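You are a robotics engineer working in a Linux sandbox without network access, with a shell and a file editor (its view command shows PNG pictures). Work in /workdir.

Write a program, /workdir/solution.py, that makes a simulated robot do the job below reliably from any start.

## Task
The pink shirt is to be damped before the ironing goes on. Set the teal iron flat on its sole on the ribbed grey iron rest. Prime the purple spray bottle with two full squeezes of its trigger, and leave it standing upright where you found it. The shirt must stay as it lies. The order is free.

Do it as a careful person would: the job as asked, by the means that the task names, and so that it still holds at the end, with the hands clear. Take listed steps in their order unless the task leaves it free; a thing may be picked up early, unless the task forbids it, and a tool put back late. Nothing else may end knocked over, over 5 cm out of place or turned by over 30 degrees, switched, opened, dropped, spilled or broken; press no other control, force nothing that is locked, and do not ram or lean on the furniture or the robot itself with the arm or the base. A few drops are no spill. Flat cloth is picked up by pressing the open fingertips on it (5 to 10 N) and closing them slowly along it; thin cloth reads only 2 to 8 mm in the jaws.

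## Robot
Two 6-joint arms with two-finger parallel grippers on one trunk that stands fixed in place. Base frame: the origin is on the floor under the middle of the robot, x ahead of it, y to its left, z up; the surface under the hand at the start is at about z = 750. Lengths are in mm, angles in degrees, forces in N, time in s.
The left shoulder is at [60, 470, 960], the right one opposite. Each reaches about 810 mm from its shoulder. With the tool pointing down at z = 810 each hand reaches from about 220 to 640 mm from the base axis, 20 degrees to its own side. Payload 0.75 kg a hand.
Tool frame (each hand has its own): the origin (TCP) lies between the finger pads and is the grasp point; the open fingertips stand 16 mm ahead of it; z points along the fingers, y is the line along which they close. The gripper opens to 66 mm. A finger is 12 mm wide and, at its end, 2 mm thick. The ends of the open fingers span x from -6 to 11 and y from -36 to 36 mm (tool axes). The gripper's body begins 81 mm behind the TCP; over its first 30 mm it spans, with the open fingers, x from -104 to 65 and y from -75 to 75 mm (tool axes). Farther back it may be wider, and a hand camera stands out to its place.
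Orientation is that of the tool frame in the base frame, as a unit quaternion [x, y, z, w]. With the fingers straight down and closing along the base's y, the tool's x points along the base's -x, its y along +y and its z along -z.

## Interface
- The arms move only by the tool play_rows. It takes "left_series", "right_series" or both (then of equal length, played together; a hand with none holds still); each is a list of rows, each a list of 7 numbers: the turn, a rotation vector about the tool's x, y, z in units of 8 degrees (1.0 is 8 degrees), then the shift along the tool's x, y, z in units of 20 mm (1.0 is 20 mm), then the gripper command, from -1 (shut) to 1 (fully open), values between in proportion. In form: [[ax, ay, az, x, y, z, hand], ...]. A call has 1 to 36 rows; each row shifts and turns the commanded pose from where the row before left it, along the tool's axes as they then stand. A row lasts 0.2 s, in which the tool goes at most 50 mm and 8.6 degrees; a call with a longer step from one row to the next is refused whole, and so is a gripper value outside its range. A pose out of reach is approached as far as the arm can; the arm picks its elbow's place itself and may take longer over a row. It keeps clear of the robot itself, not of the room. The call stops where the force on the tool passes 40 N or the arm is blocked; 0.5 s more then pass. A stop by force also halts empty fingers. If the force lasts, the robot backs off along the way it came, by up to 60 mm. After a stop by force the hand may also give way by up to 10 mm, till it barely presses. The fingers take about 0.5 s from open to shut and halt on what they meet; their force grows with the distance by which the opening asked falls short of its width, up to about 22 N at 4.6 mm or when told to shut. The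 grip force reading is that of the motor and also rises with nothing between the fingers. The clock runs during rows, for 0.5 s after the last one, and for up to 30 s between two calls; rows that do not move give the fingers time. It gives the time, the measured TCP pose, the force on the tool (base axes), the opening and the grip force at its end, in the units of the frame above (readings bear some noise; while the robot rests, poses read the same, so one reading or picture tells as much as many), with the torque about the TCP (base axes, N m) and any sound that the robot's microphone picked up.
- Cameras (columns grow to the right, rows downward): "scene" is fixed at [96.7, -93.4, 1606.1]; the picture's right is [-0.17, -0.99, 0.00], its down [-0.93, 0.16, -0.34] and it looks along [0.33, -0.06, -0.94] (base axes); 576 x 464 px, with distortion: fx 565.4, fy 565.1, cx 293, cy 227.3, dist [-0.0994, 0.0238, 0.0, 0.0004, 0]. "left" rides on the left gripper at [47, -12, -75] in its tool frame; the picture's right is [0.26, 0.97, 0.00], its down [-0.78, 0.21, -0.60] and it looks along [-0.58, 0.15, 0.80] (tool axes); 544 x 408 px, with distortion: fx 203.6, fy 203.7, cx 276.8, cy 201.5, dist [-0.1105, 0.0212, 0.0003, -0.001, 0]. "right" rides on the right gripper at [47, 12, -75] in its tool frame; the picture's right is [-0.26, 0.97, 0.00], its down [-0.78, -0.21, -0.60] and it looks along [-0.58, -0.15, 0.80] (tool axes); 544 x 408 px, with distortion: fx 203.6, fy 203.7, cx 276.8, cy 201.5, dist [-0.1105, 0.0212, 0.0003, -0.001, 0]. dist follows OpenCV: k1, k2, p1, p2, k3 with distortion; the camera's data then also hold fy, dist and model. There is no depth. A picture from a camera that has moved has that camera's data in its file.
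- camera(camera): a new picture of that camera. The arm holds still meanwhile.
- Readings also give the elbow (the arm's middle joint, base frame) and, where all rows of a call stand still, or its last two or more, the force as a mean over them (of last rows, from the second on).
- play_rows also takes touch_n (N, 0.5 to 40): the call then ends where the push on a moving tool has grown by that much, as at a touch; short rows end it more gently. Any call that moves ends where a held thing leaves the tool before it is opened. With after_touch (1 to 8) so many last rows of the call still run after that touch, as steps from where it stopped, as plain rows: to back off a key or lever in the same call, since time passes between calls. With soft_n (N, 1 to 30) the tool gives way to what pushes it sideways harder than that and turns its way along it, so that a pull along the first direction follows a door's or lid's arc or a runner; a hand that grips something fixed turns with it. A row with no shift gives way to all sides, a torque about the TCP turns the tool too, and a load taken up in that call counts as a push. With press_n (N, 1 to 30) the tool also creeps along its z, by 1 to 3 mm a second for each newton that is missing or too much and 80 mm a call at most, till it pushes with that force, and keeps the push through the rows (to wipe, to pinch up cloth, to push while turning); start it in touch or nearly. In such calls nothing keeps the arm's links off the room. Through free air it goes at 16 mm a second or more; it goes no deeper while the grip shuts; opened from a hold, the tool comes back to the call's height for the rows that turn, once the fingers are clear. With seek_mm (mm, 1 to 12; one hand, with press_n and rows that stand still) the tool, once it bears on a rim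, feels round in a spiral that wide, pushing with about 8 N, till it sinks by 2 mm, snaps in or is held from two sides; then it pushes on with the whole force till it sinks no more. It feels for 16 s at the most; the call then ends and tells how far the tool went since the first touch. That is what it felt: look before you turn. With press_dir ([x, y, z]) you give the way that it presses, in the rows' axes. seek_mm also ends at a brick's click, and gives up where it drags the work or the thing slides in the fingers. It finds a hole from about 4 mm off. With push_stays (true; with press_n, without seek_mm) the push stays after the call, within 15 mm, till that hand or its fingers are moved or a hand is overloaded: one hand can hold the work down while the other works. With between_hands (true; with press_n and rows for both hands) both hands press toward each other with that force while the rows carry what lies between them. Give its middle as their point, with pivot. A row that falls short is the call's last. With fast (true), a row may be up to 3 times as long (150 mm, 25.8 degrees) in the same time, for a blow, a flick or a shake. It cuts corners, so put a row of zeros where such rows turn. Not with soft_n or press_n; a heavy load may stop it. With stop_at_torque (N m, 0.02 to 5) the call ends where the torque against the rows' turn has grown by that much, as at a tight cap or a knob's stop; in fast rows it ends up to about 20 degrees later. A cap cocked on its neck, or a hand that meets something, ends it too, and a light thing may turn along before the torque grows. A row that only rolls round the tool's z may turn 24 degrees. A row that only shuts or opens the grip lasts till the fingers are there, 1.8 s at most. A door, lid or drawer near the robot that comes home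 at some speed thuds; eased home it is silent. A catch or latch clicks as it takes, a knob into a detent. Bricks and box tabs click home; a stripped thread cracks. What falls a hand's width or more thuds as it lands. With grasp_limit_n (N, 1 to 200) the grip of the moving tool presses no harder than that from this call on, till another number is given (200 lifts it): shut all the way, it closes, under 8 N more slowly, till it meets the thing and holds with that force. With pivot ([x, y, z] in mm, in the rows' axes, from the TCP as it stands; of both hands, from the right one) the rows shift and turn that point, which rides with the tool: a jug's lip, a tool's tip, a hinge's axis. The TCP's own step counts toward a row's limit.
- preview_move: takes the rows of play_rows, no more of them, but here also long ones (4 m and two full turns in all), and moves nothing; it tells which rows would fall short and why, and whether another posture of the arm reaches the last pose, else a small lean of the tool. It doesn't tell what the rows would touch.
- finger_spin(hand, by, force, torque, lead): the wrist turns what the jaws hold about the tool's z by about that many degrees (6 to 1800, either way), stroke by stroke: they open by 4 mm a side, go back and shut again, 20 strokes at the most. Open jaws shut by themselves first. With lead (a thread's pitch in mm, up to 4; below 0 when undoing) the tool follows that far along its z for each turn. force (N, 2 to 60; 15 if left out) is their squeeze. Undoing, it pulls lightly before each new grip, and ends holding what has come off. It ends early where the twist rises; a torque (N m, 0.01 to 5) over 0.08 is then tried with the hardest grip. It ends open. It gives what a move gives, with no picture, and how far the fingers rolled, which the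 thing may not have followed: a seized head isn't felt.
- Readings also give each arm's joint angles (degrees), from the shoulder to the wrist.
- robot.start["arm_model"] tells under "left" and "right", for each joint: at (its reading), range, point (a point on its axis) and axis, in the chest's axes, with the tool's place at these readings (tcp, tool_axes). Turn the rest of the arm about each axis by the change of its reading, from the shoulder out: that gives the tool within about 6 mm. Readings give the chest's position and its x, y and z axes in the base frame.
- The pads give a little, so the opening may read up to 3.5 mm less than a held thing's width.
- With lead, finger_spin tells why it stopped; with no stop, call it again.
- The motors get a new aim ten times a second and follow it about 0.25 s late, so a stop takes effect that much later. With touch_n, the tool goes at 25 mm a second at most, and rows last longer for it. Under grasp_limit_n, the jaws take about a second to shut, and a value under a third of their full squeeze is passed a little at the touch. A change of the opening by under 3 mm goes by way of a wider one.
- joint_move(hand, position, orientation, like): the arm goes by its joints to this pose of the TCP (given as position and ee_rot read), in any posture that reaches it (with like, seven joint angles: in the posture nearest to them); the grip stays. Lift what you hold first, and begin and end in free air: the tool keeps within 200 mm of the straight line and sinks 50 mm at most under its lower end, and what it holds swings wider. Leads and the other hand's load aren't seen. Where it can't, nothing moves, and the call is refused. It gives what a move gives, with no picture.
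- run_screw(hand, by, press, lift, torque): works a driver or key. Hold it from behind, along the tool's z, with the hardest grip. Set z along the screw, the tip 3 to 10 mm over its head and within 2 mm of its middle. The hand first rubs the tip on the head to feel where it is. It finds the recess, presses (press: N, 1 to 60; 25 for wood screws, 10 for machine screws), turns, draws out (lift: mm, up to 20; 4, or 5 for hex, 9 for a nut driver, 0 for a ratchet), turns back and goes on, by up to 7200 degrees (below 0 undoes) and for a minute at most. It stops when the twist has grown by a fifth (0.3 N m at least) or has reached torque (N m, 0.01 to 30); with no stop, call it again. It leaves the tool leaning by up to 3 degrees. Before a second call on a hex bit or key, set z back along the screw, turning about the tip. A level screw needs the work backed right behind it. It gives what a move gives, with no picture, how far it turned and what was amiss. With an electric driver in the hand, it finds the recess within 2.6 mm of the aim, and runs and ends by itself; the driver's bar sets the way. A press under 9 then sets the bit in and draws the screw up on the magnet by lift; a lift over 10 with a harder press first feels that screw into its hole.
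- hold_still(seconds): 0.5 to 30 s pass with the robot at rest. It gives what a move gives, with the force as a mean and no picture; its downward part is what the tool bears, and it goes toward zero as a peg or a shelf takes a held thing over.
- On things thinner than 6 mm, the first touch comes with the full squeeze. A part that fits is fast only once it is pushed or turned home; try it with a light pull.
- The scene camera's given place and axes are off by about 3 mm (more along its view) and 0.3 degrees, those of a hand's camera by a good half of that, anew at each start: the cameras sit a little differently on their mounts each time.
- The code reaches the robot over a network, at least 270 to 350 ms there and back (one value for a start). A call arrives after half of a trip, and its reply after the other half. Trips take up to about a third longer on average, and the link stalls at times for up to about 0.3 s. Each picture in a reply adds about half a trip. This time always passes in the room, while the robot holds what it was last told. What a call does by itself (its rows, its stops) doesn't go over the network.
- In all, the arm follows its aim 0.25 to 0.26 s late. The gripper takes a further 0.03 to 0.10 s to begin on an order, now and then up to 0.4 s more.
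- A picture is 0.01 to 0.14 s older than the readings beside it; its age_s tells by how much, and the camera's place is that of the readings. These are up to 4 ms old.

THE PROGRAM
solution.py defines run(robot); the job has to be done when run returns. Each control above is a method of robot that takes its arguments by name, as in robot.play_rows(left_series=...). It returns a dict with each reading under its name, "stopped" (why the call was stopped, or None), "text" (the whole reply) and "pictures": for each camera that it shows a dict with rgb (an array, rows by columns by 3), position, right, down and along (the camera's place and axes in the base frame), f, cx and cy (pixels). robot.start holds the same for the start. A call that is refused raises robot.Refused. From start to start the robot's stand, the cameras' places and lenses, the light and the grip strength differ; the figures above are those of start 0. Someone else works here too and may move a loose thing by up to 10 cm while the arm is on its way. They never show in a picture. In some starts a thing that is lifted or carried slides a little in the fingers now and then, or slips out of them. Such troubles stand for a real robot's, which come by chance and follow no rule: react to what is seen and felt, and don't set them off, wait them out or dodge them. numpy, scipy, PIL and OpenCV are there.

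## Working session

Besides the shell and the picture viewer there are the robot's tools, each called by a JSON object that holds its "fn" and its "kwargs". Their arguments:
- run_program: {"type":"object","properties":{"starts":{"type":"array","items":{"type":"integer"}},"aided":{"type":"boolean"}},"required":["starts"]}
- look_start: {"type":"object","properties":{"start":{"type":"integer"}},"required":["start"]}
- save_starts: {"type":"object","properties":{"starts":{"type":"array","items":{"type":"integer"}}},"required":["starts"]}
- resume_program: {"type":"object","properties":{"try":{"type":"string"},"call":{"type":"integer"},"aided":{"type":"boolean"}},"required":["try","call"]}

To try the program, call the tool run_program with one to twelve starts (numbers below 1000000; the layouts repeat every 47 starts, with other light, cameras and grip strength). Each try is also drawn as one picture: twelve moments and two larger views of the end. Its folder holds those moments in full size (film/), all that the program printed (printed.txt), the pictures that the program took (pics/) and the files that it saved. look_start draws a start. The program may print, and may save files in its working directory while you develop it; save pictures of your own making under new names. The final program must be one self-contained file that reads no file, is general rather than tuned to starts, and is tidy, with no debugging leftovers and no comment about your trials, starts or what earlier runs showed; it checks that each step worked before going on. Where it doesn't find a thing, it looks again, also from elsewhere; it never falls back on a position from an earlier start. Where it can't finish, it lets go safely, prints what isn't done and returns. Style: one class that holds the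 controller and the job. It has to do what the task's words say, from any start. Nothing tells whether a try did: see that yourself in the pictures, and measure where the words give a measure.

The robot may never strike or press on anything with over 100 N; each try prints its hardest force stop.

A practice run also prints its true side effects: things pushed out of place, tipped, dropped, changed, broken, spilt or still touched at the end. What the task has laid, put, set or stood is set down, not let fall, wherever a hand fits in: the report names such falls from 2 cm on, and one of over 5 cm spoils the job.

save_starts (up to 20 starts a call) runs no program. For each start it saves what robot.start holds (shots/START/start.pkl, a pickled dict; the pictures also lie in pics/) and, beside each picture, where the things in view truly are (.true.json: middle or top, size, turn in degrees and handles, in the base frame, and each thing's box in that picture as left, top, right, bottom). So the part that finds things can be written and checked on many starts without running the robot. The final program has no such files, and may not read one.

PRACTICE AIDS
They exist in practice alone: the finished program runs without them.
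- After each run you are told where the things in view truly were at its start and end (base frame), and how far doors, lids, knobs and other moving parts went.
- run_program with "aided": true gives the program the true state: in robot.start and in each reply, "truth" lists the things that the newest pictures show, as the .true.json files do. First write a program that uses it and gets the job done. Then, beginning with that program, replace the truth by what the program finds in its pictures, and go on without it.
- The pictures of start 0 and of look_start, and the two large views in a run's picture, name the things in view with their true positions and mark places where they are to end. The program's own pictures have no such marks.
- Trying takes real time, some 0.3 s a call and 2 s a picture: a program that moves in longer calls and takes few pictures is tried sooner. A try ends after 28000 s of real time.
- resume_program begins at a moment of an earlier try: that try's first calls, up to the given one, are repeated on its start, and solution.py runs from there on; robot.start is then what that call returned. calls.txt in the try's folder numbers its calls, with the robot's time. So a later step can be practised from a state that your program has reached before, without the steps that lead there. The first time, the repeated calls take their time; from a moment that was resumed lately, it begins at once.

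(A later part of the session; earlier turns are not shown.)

View /workdir/view/r.png

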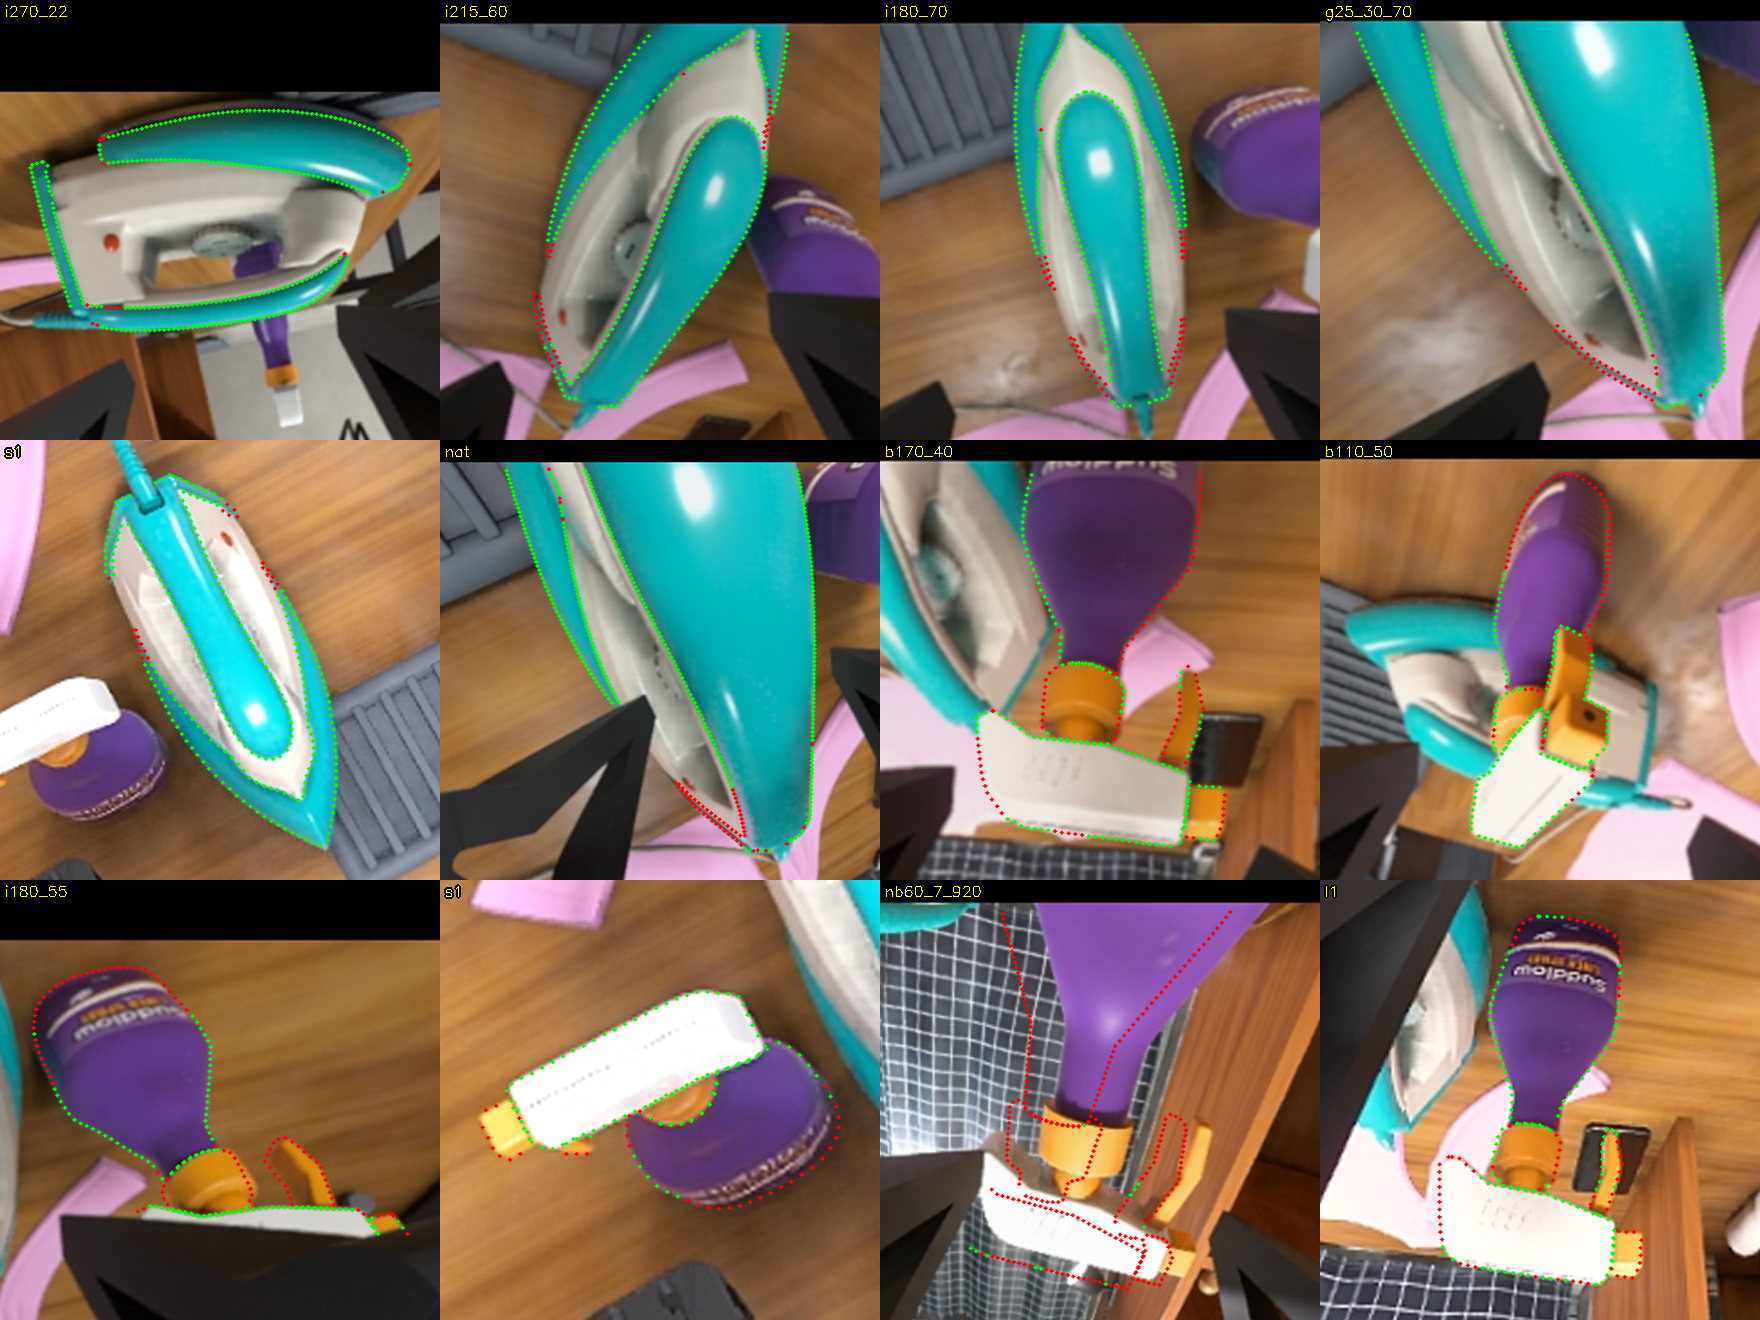

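```bash
cd /workdir; ls; ls dev src runs; wc -l src/* dev/*.py; cat src/head.py src/shapes.py
```

```text
dev
pics
runs
shots
solution.py
src
start0
view
dev:
G.py
ba.pkl
ba.py
base.py
cal.py
cal_f.py
cal_o.py
calviews.pkl
e1.py
e2.py
e3.py
e4.py
fitted.txt
lib.py
r2.py
r3.py
rect.py
sheet.py
showlog.py
t1.py
t2.py
t3.py
t4.py
t5.py
viz.py
zoom.py

runs:
003_start4
004_start6
005_start6
006_start9

src:
geom.py
head.py
shapes.py
  256 src/geom.py
   15 src/head.py
   54 src/shapes.py
  325 dev/G.py
   86 dev/ba.py
   75 dev/base.py
   32 dev/cal.py
   27 dev/cal_f.py
   61 dev/cal_o.py
   28 dev/e1.py
   35 dev/e2.py
   25 dev/e3.py
   10 dev/e4.py
   37 dev/lib.py
   11 dev/r2.py
   11 dev/r3.py
   22 dev/rect.py
   14 dev/sheet.py
   13 dev/showlog.py
   19 dev/t1.py
    8 dev/t2.py
   12 dev/t3.py
   18 dev/t4.py
    7 dev/t5.py
   13 dev/viz.py
   20 dev/zoom.py
 1234 total
"""Set the iron flat on its rest and prime the spray bottle with two squeezes of its trigger.

Things are found by fitting coloured shape models to the pictures: the scene camera tells where
they are in the room, and a hand's own camera tells where they are relative to its fingers.
Poses are 4 x 4 matrices; lengths are in mm, angles in degrees.
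"""
import itertools

import cv2
import numpy as np
from scipy.interpolate import CubicSpline, make_interp_spline
from scipy.spatial.transform import Rotation

OTHER, VAGUE, TEAL, PURPLE, WHITE, ORANGE, GREY, BLACK = range(1, 9)

# A loft is the left half of a part, as curves of (x, y, z) points, with the colour between each
# curve and the next. The iron's x runs to its nose, the bottle's to its nozzle; z is up from the foot.
IRON_BODY = [
    [(-78, 0, 0), (-35, 0, 0), (10, 0, 0), (55, 0, 0), (90, 0, 0), (120, 0, 0)],
    [(-78, 47, 0), (-35, 51, 0), (10, 49, 0), (55, 37, 0), (90, 20, 0), (120, 0, 0)],
    [(-78, 49, 6), (-35, 53, 6), (10, 51, 6), (55, 39, 6), (92, 21, 6), (122, 0, 6)],
    [(-78, 50, 12), (-35, 54, 15), (10, 51, 17), (55, 38, 19), (90, 20, 20), (120, 0, 20)],
    [(-78, 49.5, 16), (-35, 52, 22), (10, 48, 27), (53, 34, 30), (85, 17, 31), (110, 0, 32)],
    [(-78, 49, 20), (-35, 49, 27), (10, 43, 33), (48, 30, 37), (72, 16, 38), (91, 0, 38)],
    [(-78, 44, 45), (-35, 43, 46), (10, 35, 46), (45, 23, 47), (68, 12, 48), (86, 0, 48)],
    [(-78, 0, 54), (-35, 0, 54), (10, 0, 54), (45, 0, 54), (68, 0, 54), (84, 0, 54)],
]
IRON_HANDLE = [
    [(-118, 0, 90), (-80, 0, 88), (-30, 0, 91), (15, 0, 88), (45, 0, 81), (62, 0, 76), (72, 0, 75)],
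    [(-118, 12, 90), (-80, 12, 91), (-30, 12, 94), (15, 13, 91), (45, 14, 83), (62, 10, 77), (72, 0, 76)],
    [(-118, 18, 93), (-80, 17, 99), (-30, 16, 103), (15, 17, 100), (45, 18, 91), (64, 12, 82), (73, 0, 78)],
    [(-118, 16, 98), (-80, 15, 107), (-30, 15, 110), (15, 16, 107), (45, 16, 98), (63, 11, 87), (72, 0, 81)],
    [(-118, 9, 103), (-80, 9, 112), (-30, 9, 115), (15, 9, 113), (45, 9, 105), (62, 6, 91), (71, 0, 84)],
    [(-118, 0, 104), (-80, 0, 114), (-30, 0, 117), (15, 0, 115), (45, 0, 107), (62, 0, 93), (70, 0, 86)],
]
IRON_POST = [
    [(32, 0, 52), (30, 0, 82)], [(38, 24, 48), (34, 15, 82)],
    [(66, 14, 48), (60, 12, 77)], [(86, 0, 48), (73, 0, 75)],
]
IRON_REAR = [
    [(-116, 0, 15), (-78, 0, 15)], [(-116, 46, 15), (-78, 48, 18)], [(-116, 38, 48), (-78, 43, 46)],
    [(-114, 17, 92), (-78, 15, 92)], [(-114, 0, 92), (-78, 0, 92)],
]
IRON_HEEL = [
    [(-123, 0, 11), (-116, 0, 11)], [(-123, 49, 11), (-116, 49, 11)], [(-123, 39, 48), (-116, 39, 48)],
    [(-121, 19, 95), (-114, 19, 95)], [(-121, 0, 95), (-114, 0, 95)],
]
IRON_CORD_GUARD = [
    [(-122, 0, 94), (-168, 0, 88)], [(-122, 6, 100), (-168, 4, 92)], [(-122, 0, 106), (-168, 0, 96)],
]
# A lathe is a stack of rounded rings, each (z, half length, half width, squareness).
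BOTTLE_BODY = [(0, 38, 24, 2.6), (8, 40, 26, 2.6), (62, 40, 26, 2.6), (80, 37, 24.5, 2.6), (100, 28.5, 21, 2.5),
               (120, 18.5, 16.5, 2.3), (134, 13.5, 13, 2), (160, 13, 13, 2)]
BOTTLE_COLLAR = [(160, 16, 16, 2), (180, 16, 16, 2)]
BOTTLE_STEM = [(180, 9.5, 9.5, 2), (192, 9, 9, 2)]
# A slab is a row of cuts through a flat part, each two (x, z) points and the half width.
BOTTLE_HEAD = [((-39, 183), (-38, 190), 11), ((-33, 180), (-34, 208), 11.5), ((-26, 186), (-29, 217), 11.5),
               ((-18, 192), (-21, 221), 11.5), ((14, 192), (14, 223), 11.5), ((46, 202), (46, 224), 11)]
BOTTLE_NOZZLE = [((46, 204), (46, 219), 8), ((59, 204), (59, 219), 8)]
BOTTLE_TRIGGER = [((38.5, 151), (44.5, 151), 7), ((41, 170), (48, 170), 7), ((32, 198), (40, 199), 7)]
REST_SLAB = [((-125, 0), (-125, 11), 65), ((125, 0), (125, 11), 65)]
# One finger of the shut gripper in tool axes, as cuts of four corners from the tip backward.
FINGER = [
    [(-1.4, 0, 15.6), (8.6, 0, 15.6), (8.4, 2.3, 15.6), (-1.4, 2, 15.6)],
    [(-21.6, 5.4, -42), (19.1, 5.1, -42), (20.5, 25, -42), (-10, 22, -42)],
    [(-26, 6.5, -56), (29, 6.5, -56), (29, 32, -56), (-12, 32, -56)],
    [(-20, 7, -66), (24, 7, -66), (24, 36, -66), (-12, 36, -66)],
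    [(-14, 7, -80), (22, 7, -80), (22, 36, -80), (-12, 36, -80)],
]
```

```bash
cd /workdir; cat src/geom.py; cat dev/fitted.txt
```

```text
def unit(v):
    return np.asarray(v, float) / np.linalg.norm(v)


def ramp(x, low, high):
    return np.clip((x - low) / (high - low), 0, 1)


def shift(x=0.0, y=0.0, z=0.0):
    pose = np.eye(4)
    pose[:3, 3] = x, y, z
    return pose


def turn(x=0.0, y=0.0, z=0.0):
    pose = np.eye(4)
    pose[:3, :3] = Rotation.from_rotvec([x, y, z], degrees=True).as_matrix()
    return pose


def inverse(pose):
    return np.linalg.inv(pose)


def carry(pose, points):
    return np.asarray(points, float) @ pose[:3, :3].T + pose[:3, 3]


def heading(pose):
    return np.degrees(np.arctan2(pose[1, 0], pose[0, 0]))


def tilt(pose):
    return np.degrees(np.arccos(np.clip(pose[2, 2], -1, 1)))


def difference(pose, start):
    """The shift and the turn, in base axes, that take start to pose."""
    rotation = Rotation.from_matrix(pose[:3, :3] @ start[:3, :3].T)
    return np.r_[pose[:3, 3] - start[:3, 3], rotation.as_rotvec(degrees=True)]


def moved(pose, step):
    """The pose after a step of the kind that difference() gives."""
    result = turn(*step[3:]) @ pose
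    result[:3, 3] = pose[:3, 3] + step[:3]
    return result


def skin(grid, colours):
    """Outward-facing quads over a grid of closed rings, with both ends capped."""
    caps = [[ring.mean(0) + (ring - ring.mean(0)) * k for k in (0, 0.4, 0.75)] for ring in grid[[0, -1]]]
    grid = np.concatenate([caps[0], grid, caps[1][::-1]])
    quads = np.stack([grid[:-1, :-1], grid[1:, :-1], grid[1:, 1:], grid[:-1, 1:]], 2)
    colours = np.broadcast_to(colours, quads.shape[:2]).ravel()
    quads = quads.reshape(-1, 4, 3)
    volume = np.sum(np.cross(quads[:, 2] - quads[:, 0], quads[:, 3] - quads[:, 1]) * quads.mean(1))
    return (quads if volume > 0 else quads[:, ::-1]), colours


def divide(rows, parts, smooth=False):
    """Put further rows between each row and the next."""
    at = np.arange(len(rows))
    curve = CubicSpline(at, rows) if smooth else make_interp_spline(at, rows, k=1)
    return curve(np.linspace(0, at[-1], at[-1] * parts + 1))


def loft(curves, colours, along, around, smooth=False):
    half = divide(divide(np.array(curves, float), around).swapaxes(0, 1), along, smooth)
    colours = np.repeat(np.broadcast_to(colours, len(curves) - 1), around)
    return skin(np.concatenate([half, half[:, -2::-1] * [1, -1, 1]], 1), np.r_[colours, colours[::-1]])


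def lathe(rings, colour, along):
    z, length, width, power = divide(np.array(rings, float), along).T[:, :, None]
    angle = np.linspace(0, 2 * np.pi, 29)
    radius = (np.abs(np.cos(angle)) ** power + np.abs(np.sin(angle)) ** power) ** (-1 / power)
    return skin(np.stack([length * radius * np.cos(angle), width * radius * np.sin(angle), z + 0 * angle], 2), colour)


def slab(cuts, colour, along, around):
    curves = [[(cut[end][0], cut[2] * out, cut[end][1]) for cut in cuts]
              for end, out in ((0, 0), (0, 1), (1, 1), (1, 0))]
    return loft(curves, colour, along, around)


def join(*parts):
    return tuple(np.concatenate(column) for column in zip(*parts))


def iron_shape():
    return join(loft(IRON_BODY, [OTHER, OTHER, TEAL, TEAL, TEAL, OTHER, OTHER], 5, 2, True),
                loft(IRON_HANDLE, [OTHER, OTHER, TEAL, TEAL, TEAL], 5, 1, True),
                loft(IRON_POST, OTHER, 3, 2), loft(IRON_REAR, OTHER, 4, 4),
                loft(IRON_HEEL, TEAL, 1, 4), loft(IRON_CORD_GUARD, VAGUE, 4, 1))


def bottle_shape():
    return join(lathe(BOTTLE_BODY, PURPLE, 3), lathe(BOTTLE_COLLAR, ORANGE, 3), lathe(BOTTLE_STEM, ORANGE, 3),
                slab(BOTTLE_HEAD, [OTHER, WHITE, WHITE], 4, 3), slab(BOTTLE_NOZZLE, ORANGE, 2, 2),
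                slab(BOTTLE_TRIGGER, ORANGE, 4, 1))


def rest_shape():
    return slab(REST_SLAB, GREY, 16, 4)


def finger_shape(opening):
    rings = np.array(FINGER, float)[:, [0, 1, 2, 3, 0]] + [0, opening / 2, 0]
    grid = divide(divide(rings.swapaxes(0, 1), 3).swapaxes(0, 1), 6)
    colours = np.where(np.arange(len(grid) + 5) < 8, BLACK, VAGUE)[:, None]
    return join(skin(grid, colours), skin(grid * [1, -1, 1], colours))


def likeness(rgb, colour):
    """How far pixels have this colour, from 1 down to -1 for what may plainly border on it."""
    red, green, blue = np.moveaxis(np.asarray(rgb, np.float32), -1, 0)
    top = np.maximum(np.maximum(red, green), blue) + 10
    low = np.minimum(np.minimum(red, green), blue)
    if colour == GREY:
        grey = ramp((blue - red) / top, -0.15, -0.05) * ramp(low / top, 0.4, 0.55) * ramp(top, 35, 55)
        return grey * ramp(top, 235, 215) - ramp((red - blue) / top, 0.12, 0.3)
    if colour == TEAL:
        share = ramp((np.minimum(green, blue) - red) / top, 0.18, 0.38)
    elif colour == PURPLE:
        share = (ramp((blue - green) / top, 0.12, 0.25) * ramp((red - green) / top, 0.02, 0.1)
                 * ramp((blue - red) / top, 0.02, 0.12))
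    elif colour == BLACK:
        share = ramp(top - low, 50, 32) * ramp(top, 170, 120)
    elif colour == WHITE:
        share = ramp(low / top, 0.62, 0.78) * ramp(top, 80, 130)
    else:
        share = ramp((red - blue) / top, 0.3, 0.5) * ramp(green / top, 0.35, 0.5)
    return 2 * share - 1


def camera_pose(picture):
    pose = shift(*picture["position"])
    axes = np.column_stack([picture["right"], picture["down"], picture["along"]])
    pose[:3, :3] = Rotation.from_matrix(axes).as_matrix()
    return pose


def project(picture, points):
    seen = carry(inverse(camera_pose(picture)), points)
    x, y = np.moveaxis(np.clip(seen[..., :2] / np.maximum(seen[..., 2:], 1), -4, 4), -1, 0)
    k1, k2, p1, p2, k3 = picture["dist"]
    r = x * x + y * y
    radial = 1 + r * (k1 + r * (k2 + r * k3))
    return np.stack([picture["cx"] + picture["f"] * (x * radial + 2 * p1 * x * y + p2 * (r + 2 * x * x)),
                     picture["cy"] + picture["fy"] * (y * radial + 2 * p2 * x * y + p1 * (r + 2 * y * y))], -1)


def sight_lines(picture, pixels):
    lens = np.array([[picture["f"], 0, picture["cx"]], [0, picture["fy"], picture["cy"]], [0, 0, 1]])
    flat = cv2.undistortPointsIter(np.asarray(pixels, float).reshape(-1, 1, 2), lens, np.array(picture["dist"]),
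                                   None, None, (cv2.TERM_CRITERIA_COUNT, 30, 0)).reshape(-1, 2)
    lines = np.c_[flat, np.ones(len(flat))] @ camera_pose(picture)[:3, :3].T
    return lines / np.linalg.norm(lines, axis=1, keepdims=True)


def sample(picture, pixels):
    pixels = pixels.astype(np.float32)
    return cv2.remap(picture["rgb"].astype(np.float32), pixels[..., 0], pixels[..., 1], cv2.INTER_LINEAR,
                     borderMode=cv2.BORDER_REPLICATE)


def render(picture, shape, pose, zoom=1):
    """For each pixel the number of the quad seen there (-1 for none); also each quad's distance."""
    quads = carry(pose, shape[0])
    offset = quads.mean(1) - picture["position"]
    distance = np.linalg.norm(offset, axis=1)
    facing = np.sum(np.cross(quads[:, 2] - quads[:, 0], quads[:, 3] - quads[:, 1]) * offset, 1) < 0
    shown = np.flatnonzero(facing & (offset @ picture["along"] > 0.35 * distance + 5))
    shown = shown[np.argsort(-distance[shown])]
    corners = np.rint(((project(picture, quads[shown]) + 0.5) * zoom - 0.5) * 16).astype(np.int32)
    canvas = np.full(np.multiply(picture["rgb"].shape[:2], zoom), -1, np.int16)
    for number, polygon in zip(shown.tolist(), corners):
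        cv2.fillConvexPoly(canvas, polygon, number, cv2.LINE_8, 4)
    return canvas, distance


def outline(picture, shape, pose, zoom=3):
    """Points on the borders of the shape's colours: pixel, outward normal, place, colour and quad."""
    canvas, distance = render(picture, shape, pose, zoom)
    paint = np.r_[shape[1], 0].astype(np.uint8)[canvas]
    distance = np.r_[distance, np.inf]
    limit = np.array(canvas.shape[::-1]) - 1
    rows = [np.zeros((0, 6))]
    for colour in set(shape[1].tolist()) - {OTHER, VAGUE}:
        mask = cv2.morphologyEx((paint == colour).astype(np.uint8), cv2.MORPH_OPEN, np.ones((3, 3)))
        for chain in cv2.findContours(mask, cv2.RETR_LIST, cv2.CHAIN_APPROX_NONE)[0]:
            chain = chain[:, 0]
            tangent = (np.roll(chain, -2 * zoom, 0) - np.roll(chain, 2 * zoom, 0))[::3 * zoom]
            chain, span = chain[::3 * zoom], np.linalg.norm(tangent, axis=1, keepdims=True)
            normal = tangent[:, ::-1] * [-1, 1] / np.maximum(span, 1)
            x, y = np.clip(np.rint(chain + 2 * zoom * normal), 0, limit).astype(int).T
            quad = canvas[chain[:, 1], chain[:, 0]]
            good = ((span[:, 0] > 3.4 * zoom) & ~np.isin(paint[y, x], (colour, VAGUE))
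                    & np.all((chain > 4 * zoom) & (chain < limit - 4 * zoom), 1))
            quad = np.where(distance[canvas[y, x]] < distance[quad] - 8, canvas[y, x], quad)
            rows.append(np.c_[(chain + 0.5) / zoom - 0.5, normal, np.full(len(quad), colour), quad][good])
    rows = np.concatenate(rows)
    if "fingers" in picture:
        rows = rows[picture["fingers"][rows[:, 1].astype(int), rows[:, 0].astype(int)] == 0]
    pixel, quad = rows[:, :2], rows[:, 5].astype(int)
    place = picture["position"] + sight_lines(picture, pixel) * distance[quad, None] if len(rows) else rows[:, :3]
    return pixel, rows[:, 2:4], place, rows[:, 4].astype(int), quad


def find_edges(picture, pixel, normal, colour, reach):
    """How far along each normal that colour really ends, and whether such an edge was seen."""
    steps = np.arange(-reach - 3, reach + 3.1, 0.5)
    strip = sample(picture, pixel[:, None] + steps[:, None] * normal[:, None])
    like = np.zeros(strip.shape[:2])
    for each in set(colour.tolist()):
        like[colour == each] = likeness(strip[colour == each], each)
    slope = np.linalg.norm(strip[:, 2:] - strip[:, :-2], axis=2)
    inside = np.maximum(like[:, :-12], like[:, 3:-9])
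    outside = np.minimum(like[:, 12:], like[:, 9:-3])
    fitting = ramp(inside, -0.2, 0.6) * ramp(-outside, -0.2, 0.6)
    score = fitting * np.sqrt(slope[:, 5:-5]) * np.exp(-(steps[6:-6] / reach) ** 2)
    best, row = score.argmax(1), np.arange(len(pixel))
    near = best[:, None] + 5 + np.arange(-3, 4)
    weight = slope[row[:, None], near] ** 2 + 1e-6
    offset = np.sum(weight * steps[near + 1], 1) / weight.sum(1)
    return offset, (fitting[row, best] > 0.4) & (slope[row, best + 5] > 5)


def edge_slopes(picture, normal, place, centre):
    """Pixels by which each edge point goes outward for each part of a step of the pose."""
    along = np.stack([np.sum((project(picture, place + axis) - project(picture, place - axis)) * normal, 1)
                      for axis in np.eye(3) / 2], 1)
    return np.c_[along, np.radians(np.cross(place - centre, along))]


def fit(picture, shape, guess, spread, reaches=(10, 7, 4, 3, 2.5), start=None):
    """The pose near guess (give or take spread) that matches the picture, and the share of edges met."""
    pose = guess if start is None else start
    prior = 1 / np.broadcast_to(spread, 6) ** 2.0
    share = 0.0
    for reach in reaches:
        pixel, normal, place, colour, _ = outline(picture, shape, pose, 3 if reach < 5 else 2)
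        if len(pixel) < 15:
            return pose, 0.0
        offset, seen = find_edges(picture, pixel, normal, colour, reach)
        slopes = edge_slopes(picture, normal, place, pose[:3, 3])
        drift, step = difference(pose, guess), np.zeros(6)
        for scale in np.geomspace(reach, max(0.6, reach / 5), 6):
            weight = seen / (1 + ((offset - slopes @ step) / scale) ** 2) ** 2 / (2 * scale) ** 2
            step = np.linalg.solve(slopes.T * weight @ slopes + np.diag(prior), slopes.T * weight @ offset - prior * drift)
        pose = moved(pose, step)
        share = np.mean((seen & (np.abs(offset - slopes @ step) < 1.2))[colour != ORANGE])
    return pose, share
IRON_BODY = [[(-78, 0, 0), (-35, 0, 0), (10, 0, 0), (55, 0, 0), (90, 0, 0), (120, 0, 0)], [(-78, 47, 0), (-35, 51, 0), (10, 49, 0), (55, 37, 0), (90, 20, 0), (120, 0, 0)], [(-77.9, 49.1, 5.9), (-35, 52.8, 7), (10, 49.3, 5.4), (54.7, 37.2, 4.3), (91.9, 20.1, 5.1), (121.5, 0, 6.5)], [(-78.1, 50.7, 12), (-35.3, 52.8, 15.1), (10.7, 51.2, 15.8), (54.6, 40.1, 17.2), (90.7, 23.5, 17), (123.2, 0, 18.2)], [(-78.3, 50.2, 16), (-35, 53.4, 18.7), (10.2, 48.5, 26.7), (52.9, 35.3, 28.8), (85.4, 19.8, 30.8), (113, 0, 32.3)], [(-78, 47.4, 20.4), (-34.7, 47.5, 26.7), (9.4, 39.3, 31.8), (47.8, 26.1, 35), (71.7, 14.2, 36.6), (92.3, 0, 36.4)], [(-78, 44.3, 45.1), (-35.1, 40.3, 46.3), (9.7, 29.5, 45.6), (44.8, 25.8, 47.7), (68.9, 21.3, 48.8), (85.2, 0, 48.1)], [(-78, 0, 54), (-35, 0, 54), (10, 0, 54), (45, 0, 54), (68, 0, 54), (84, 0, 54)]]
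IRON_HANDLE = [[(-118, 0, 90), (-80, 0, 88), (-30, 0, 91), (15, 0, 88), (45, 0, 81), (62, 0, 76), (72, 0, 75)], [(-118, 12, 90), (-80, 11.9, 90.9), (-30, 11.9, 93.7), (15, 13.1, 91.1), (45, 14, 83), (62, 10, 77), (72, 0, 76)], [(-118, 19.6, 92.8), (-80.1, 17.1, 101.2), (-29.9, 15.1, 104.2), (14.8, 16.9, 101.8), (46, 17.9, 93.7), (64.1, 12.4, 82.2), (71, 0, 78.7)], [(-118, 18.1, 98.4), (-80.3, 14.6, 109.5), (-29.9, 13.9, 110.7), (15, 16.1, 108), (45.6, 16.4, 101.1), (63.7, 13.3, 86.9), (69.9, 0, 81.6)], [(-118.2, 9.5, 104.2), (-80.5, 9.1, 112.8), (-29.7, 10.3, 114.1), (14.9, 11.5, 112.4), (45.2, 10.4, 106), (63.4, 9, 92.6), (70.5, 0, 83.6)], [(-118.2, 0, 104.7), (-80.3, 0, 114.5), (-29.8, 0, 116.9), (14.6, 0, 115), (45.6, 0, 107.6), (62.7, 0, 95), (69.6, 0, 85.7)]]
IRON_POST = [[(32, 0, 52), (30, 0, 82)], [(38, 24, 48), (34, 15, 82)], [(66.2, 13.9, 48.1), (60.1, 12, 77)], [(86.7, 0, 48.3), (73.2, 0, 75.1)]]
IRON_REAR = [[(-116, 0, 15), (-78, 0, 15)], [(-116.1, 46.2, 15), (-78.1, 48.1, 18)], [(-115.6, 39, 48), (-78.2, 43.7, 46.1)], [(-114.5, 18.7, 92.8), (-78.1, 15.3, 92.1)], [(-114, 0, 92), (-78, 0, 92)]]
IRON_HEEL = [[(-122.5, 0, 11.2), (-115.8, 0, 11)], [(-124.1, 50.2, 12.6), (-115.4, 49.4, 12)], [(-123.2, 41.1, 48.7), (-113.4, 39.9, 47.9)], [(-123.9, 19.1, 98.3), (-115.6, 20.4, 99.3)], [(-123.5, 0, 96.6), (-116.4, 0, 96.6)]]
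BOTTLE_BODY = [(0, 39.5, 25.4, 2.6), (8, 39.7, 27.4, 2.8), (62, 41.2, 25.8, 2.9), (80, 40, 25.2, 2.8), (100, 30.8, 19, 2.8), (120, 20.7, 17.8, 2.4), (134, 13.7, 13.6, 2.5), (160, 11.4, 12.9, 2)]
BOTTLE_COLLAR = [(160.7, 16.5, 16.4, 2), (179.2, 15.3, 14.6, 2)]
BOTTLE_STEM = [(180, 9.5, 9.1, 2), (192, 9.1, 7, 2)]
BOTTLE_HEAD = [((-39.5, 181.7), (-38, 188.1), 11.1), ((-32.1, 180.3), (-31.9, 208), 11.4), ((-25.2, 184.3), (-28.2, 215.7), 11.2), ((-15.3, 190.8), (-19.8, 219.3), 11.3), ((14.2, 192.5), (13.6, 221.1), 11.3), ((45.6, 201.9), (44.8, 222.1), 11.3)]
BOTTLE_NOZZLE = [((44.3, 204.3), (43.9, 218.6), 7.6), ((59.1, 204.1), (58.8, 219.1), 8)]
BOTTLE_TRIGGER = [((39.2, 151.1), (44, 151.3), 6.4), ((40.9, 170.5), (48.8, 170.7), 6.4), ((32.7, 198.8), (40.9, 199.8), 6.4)]
```

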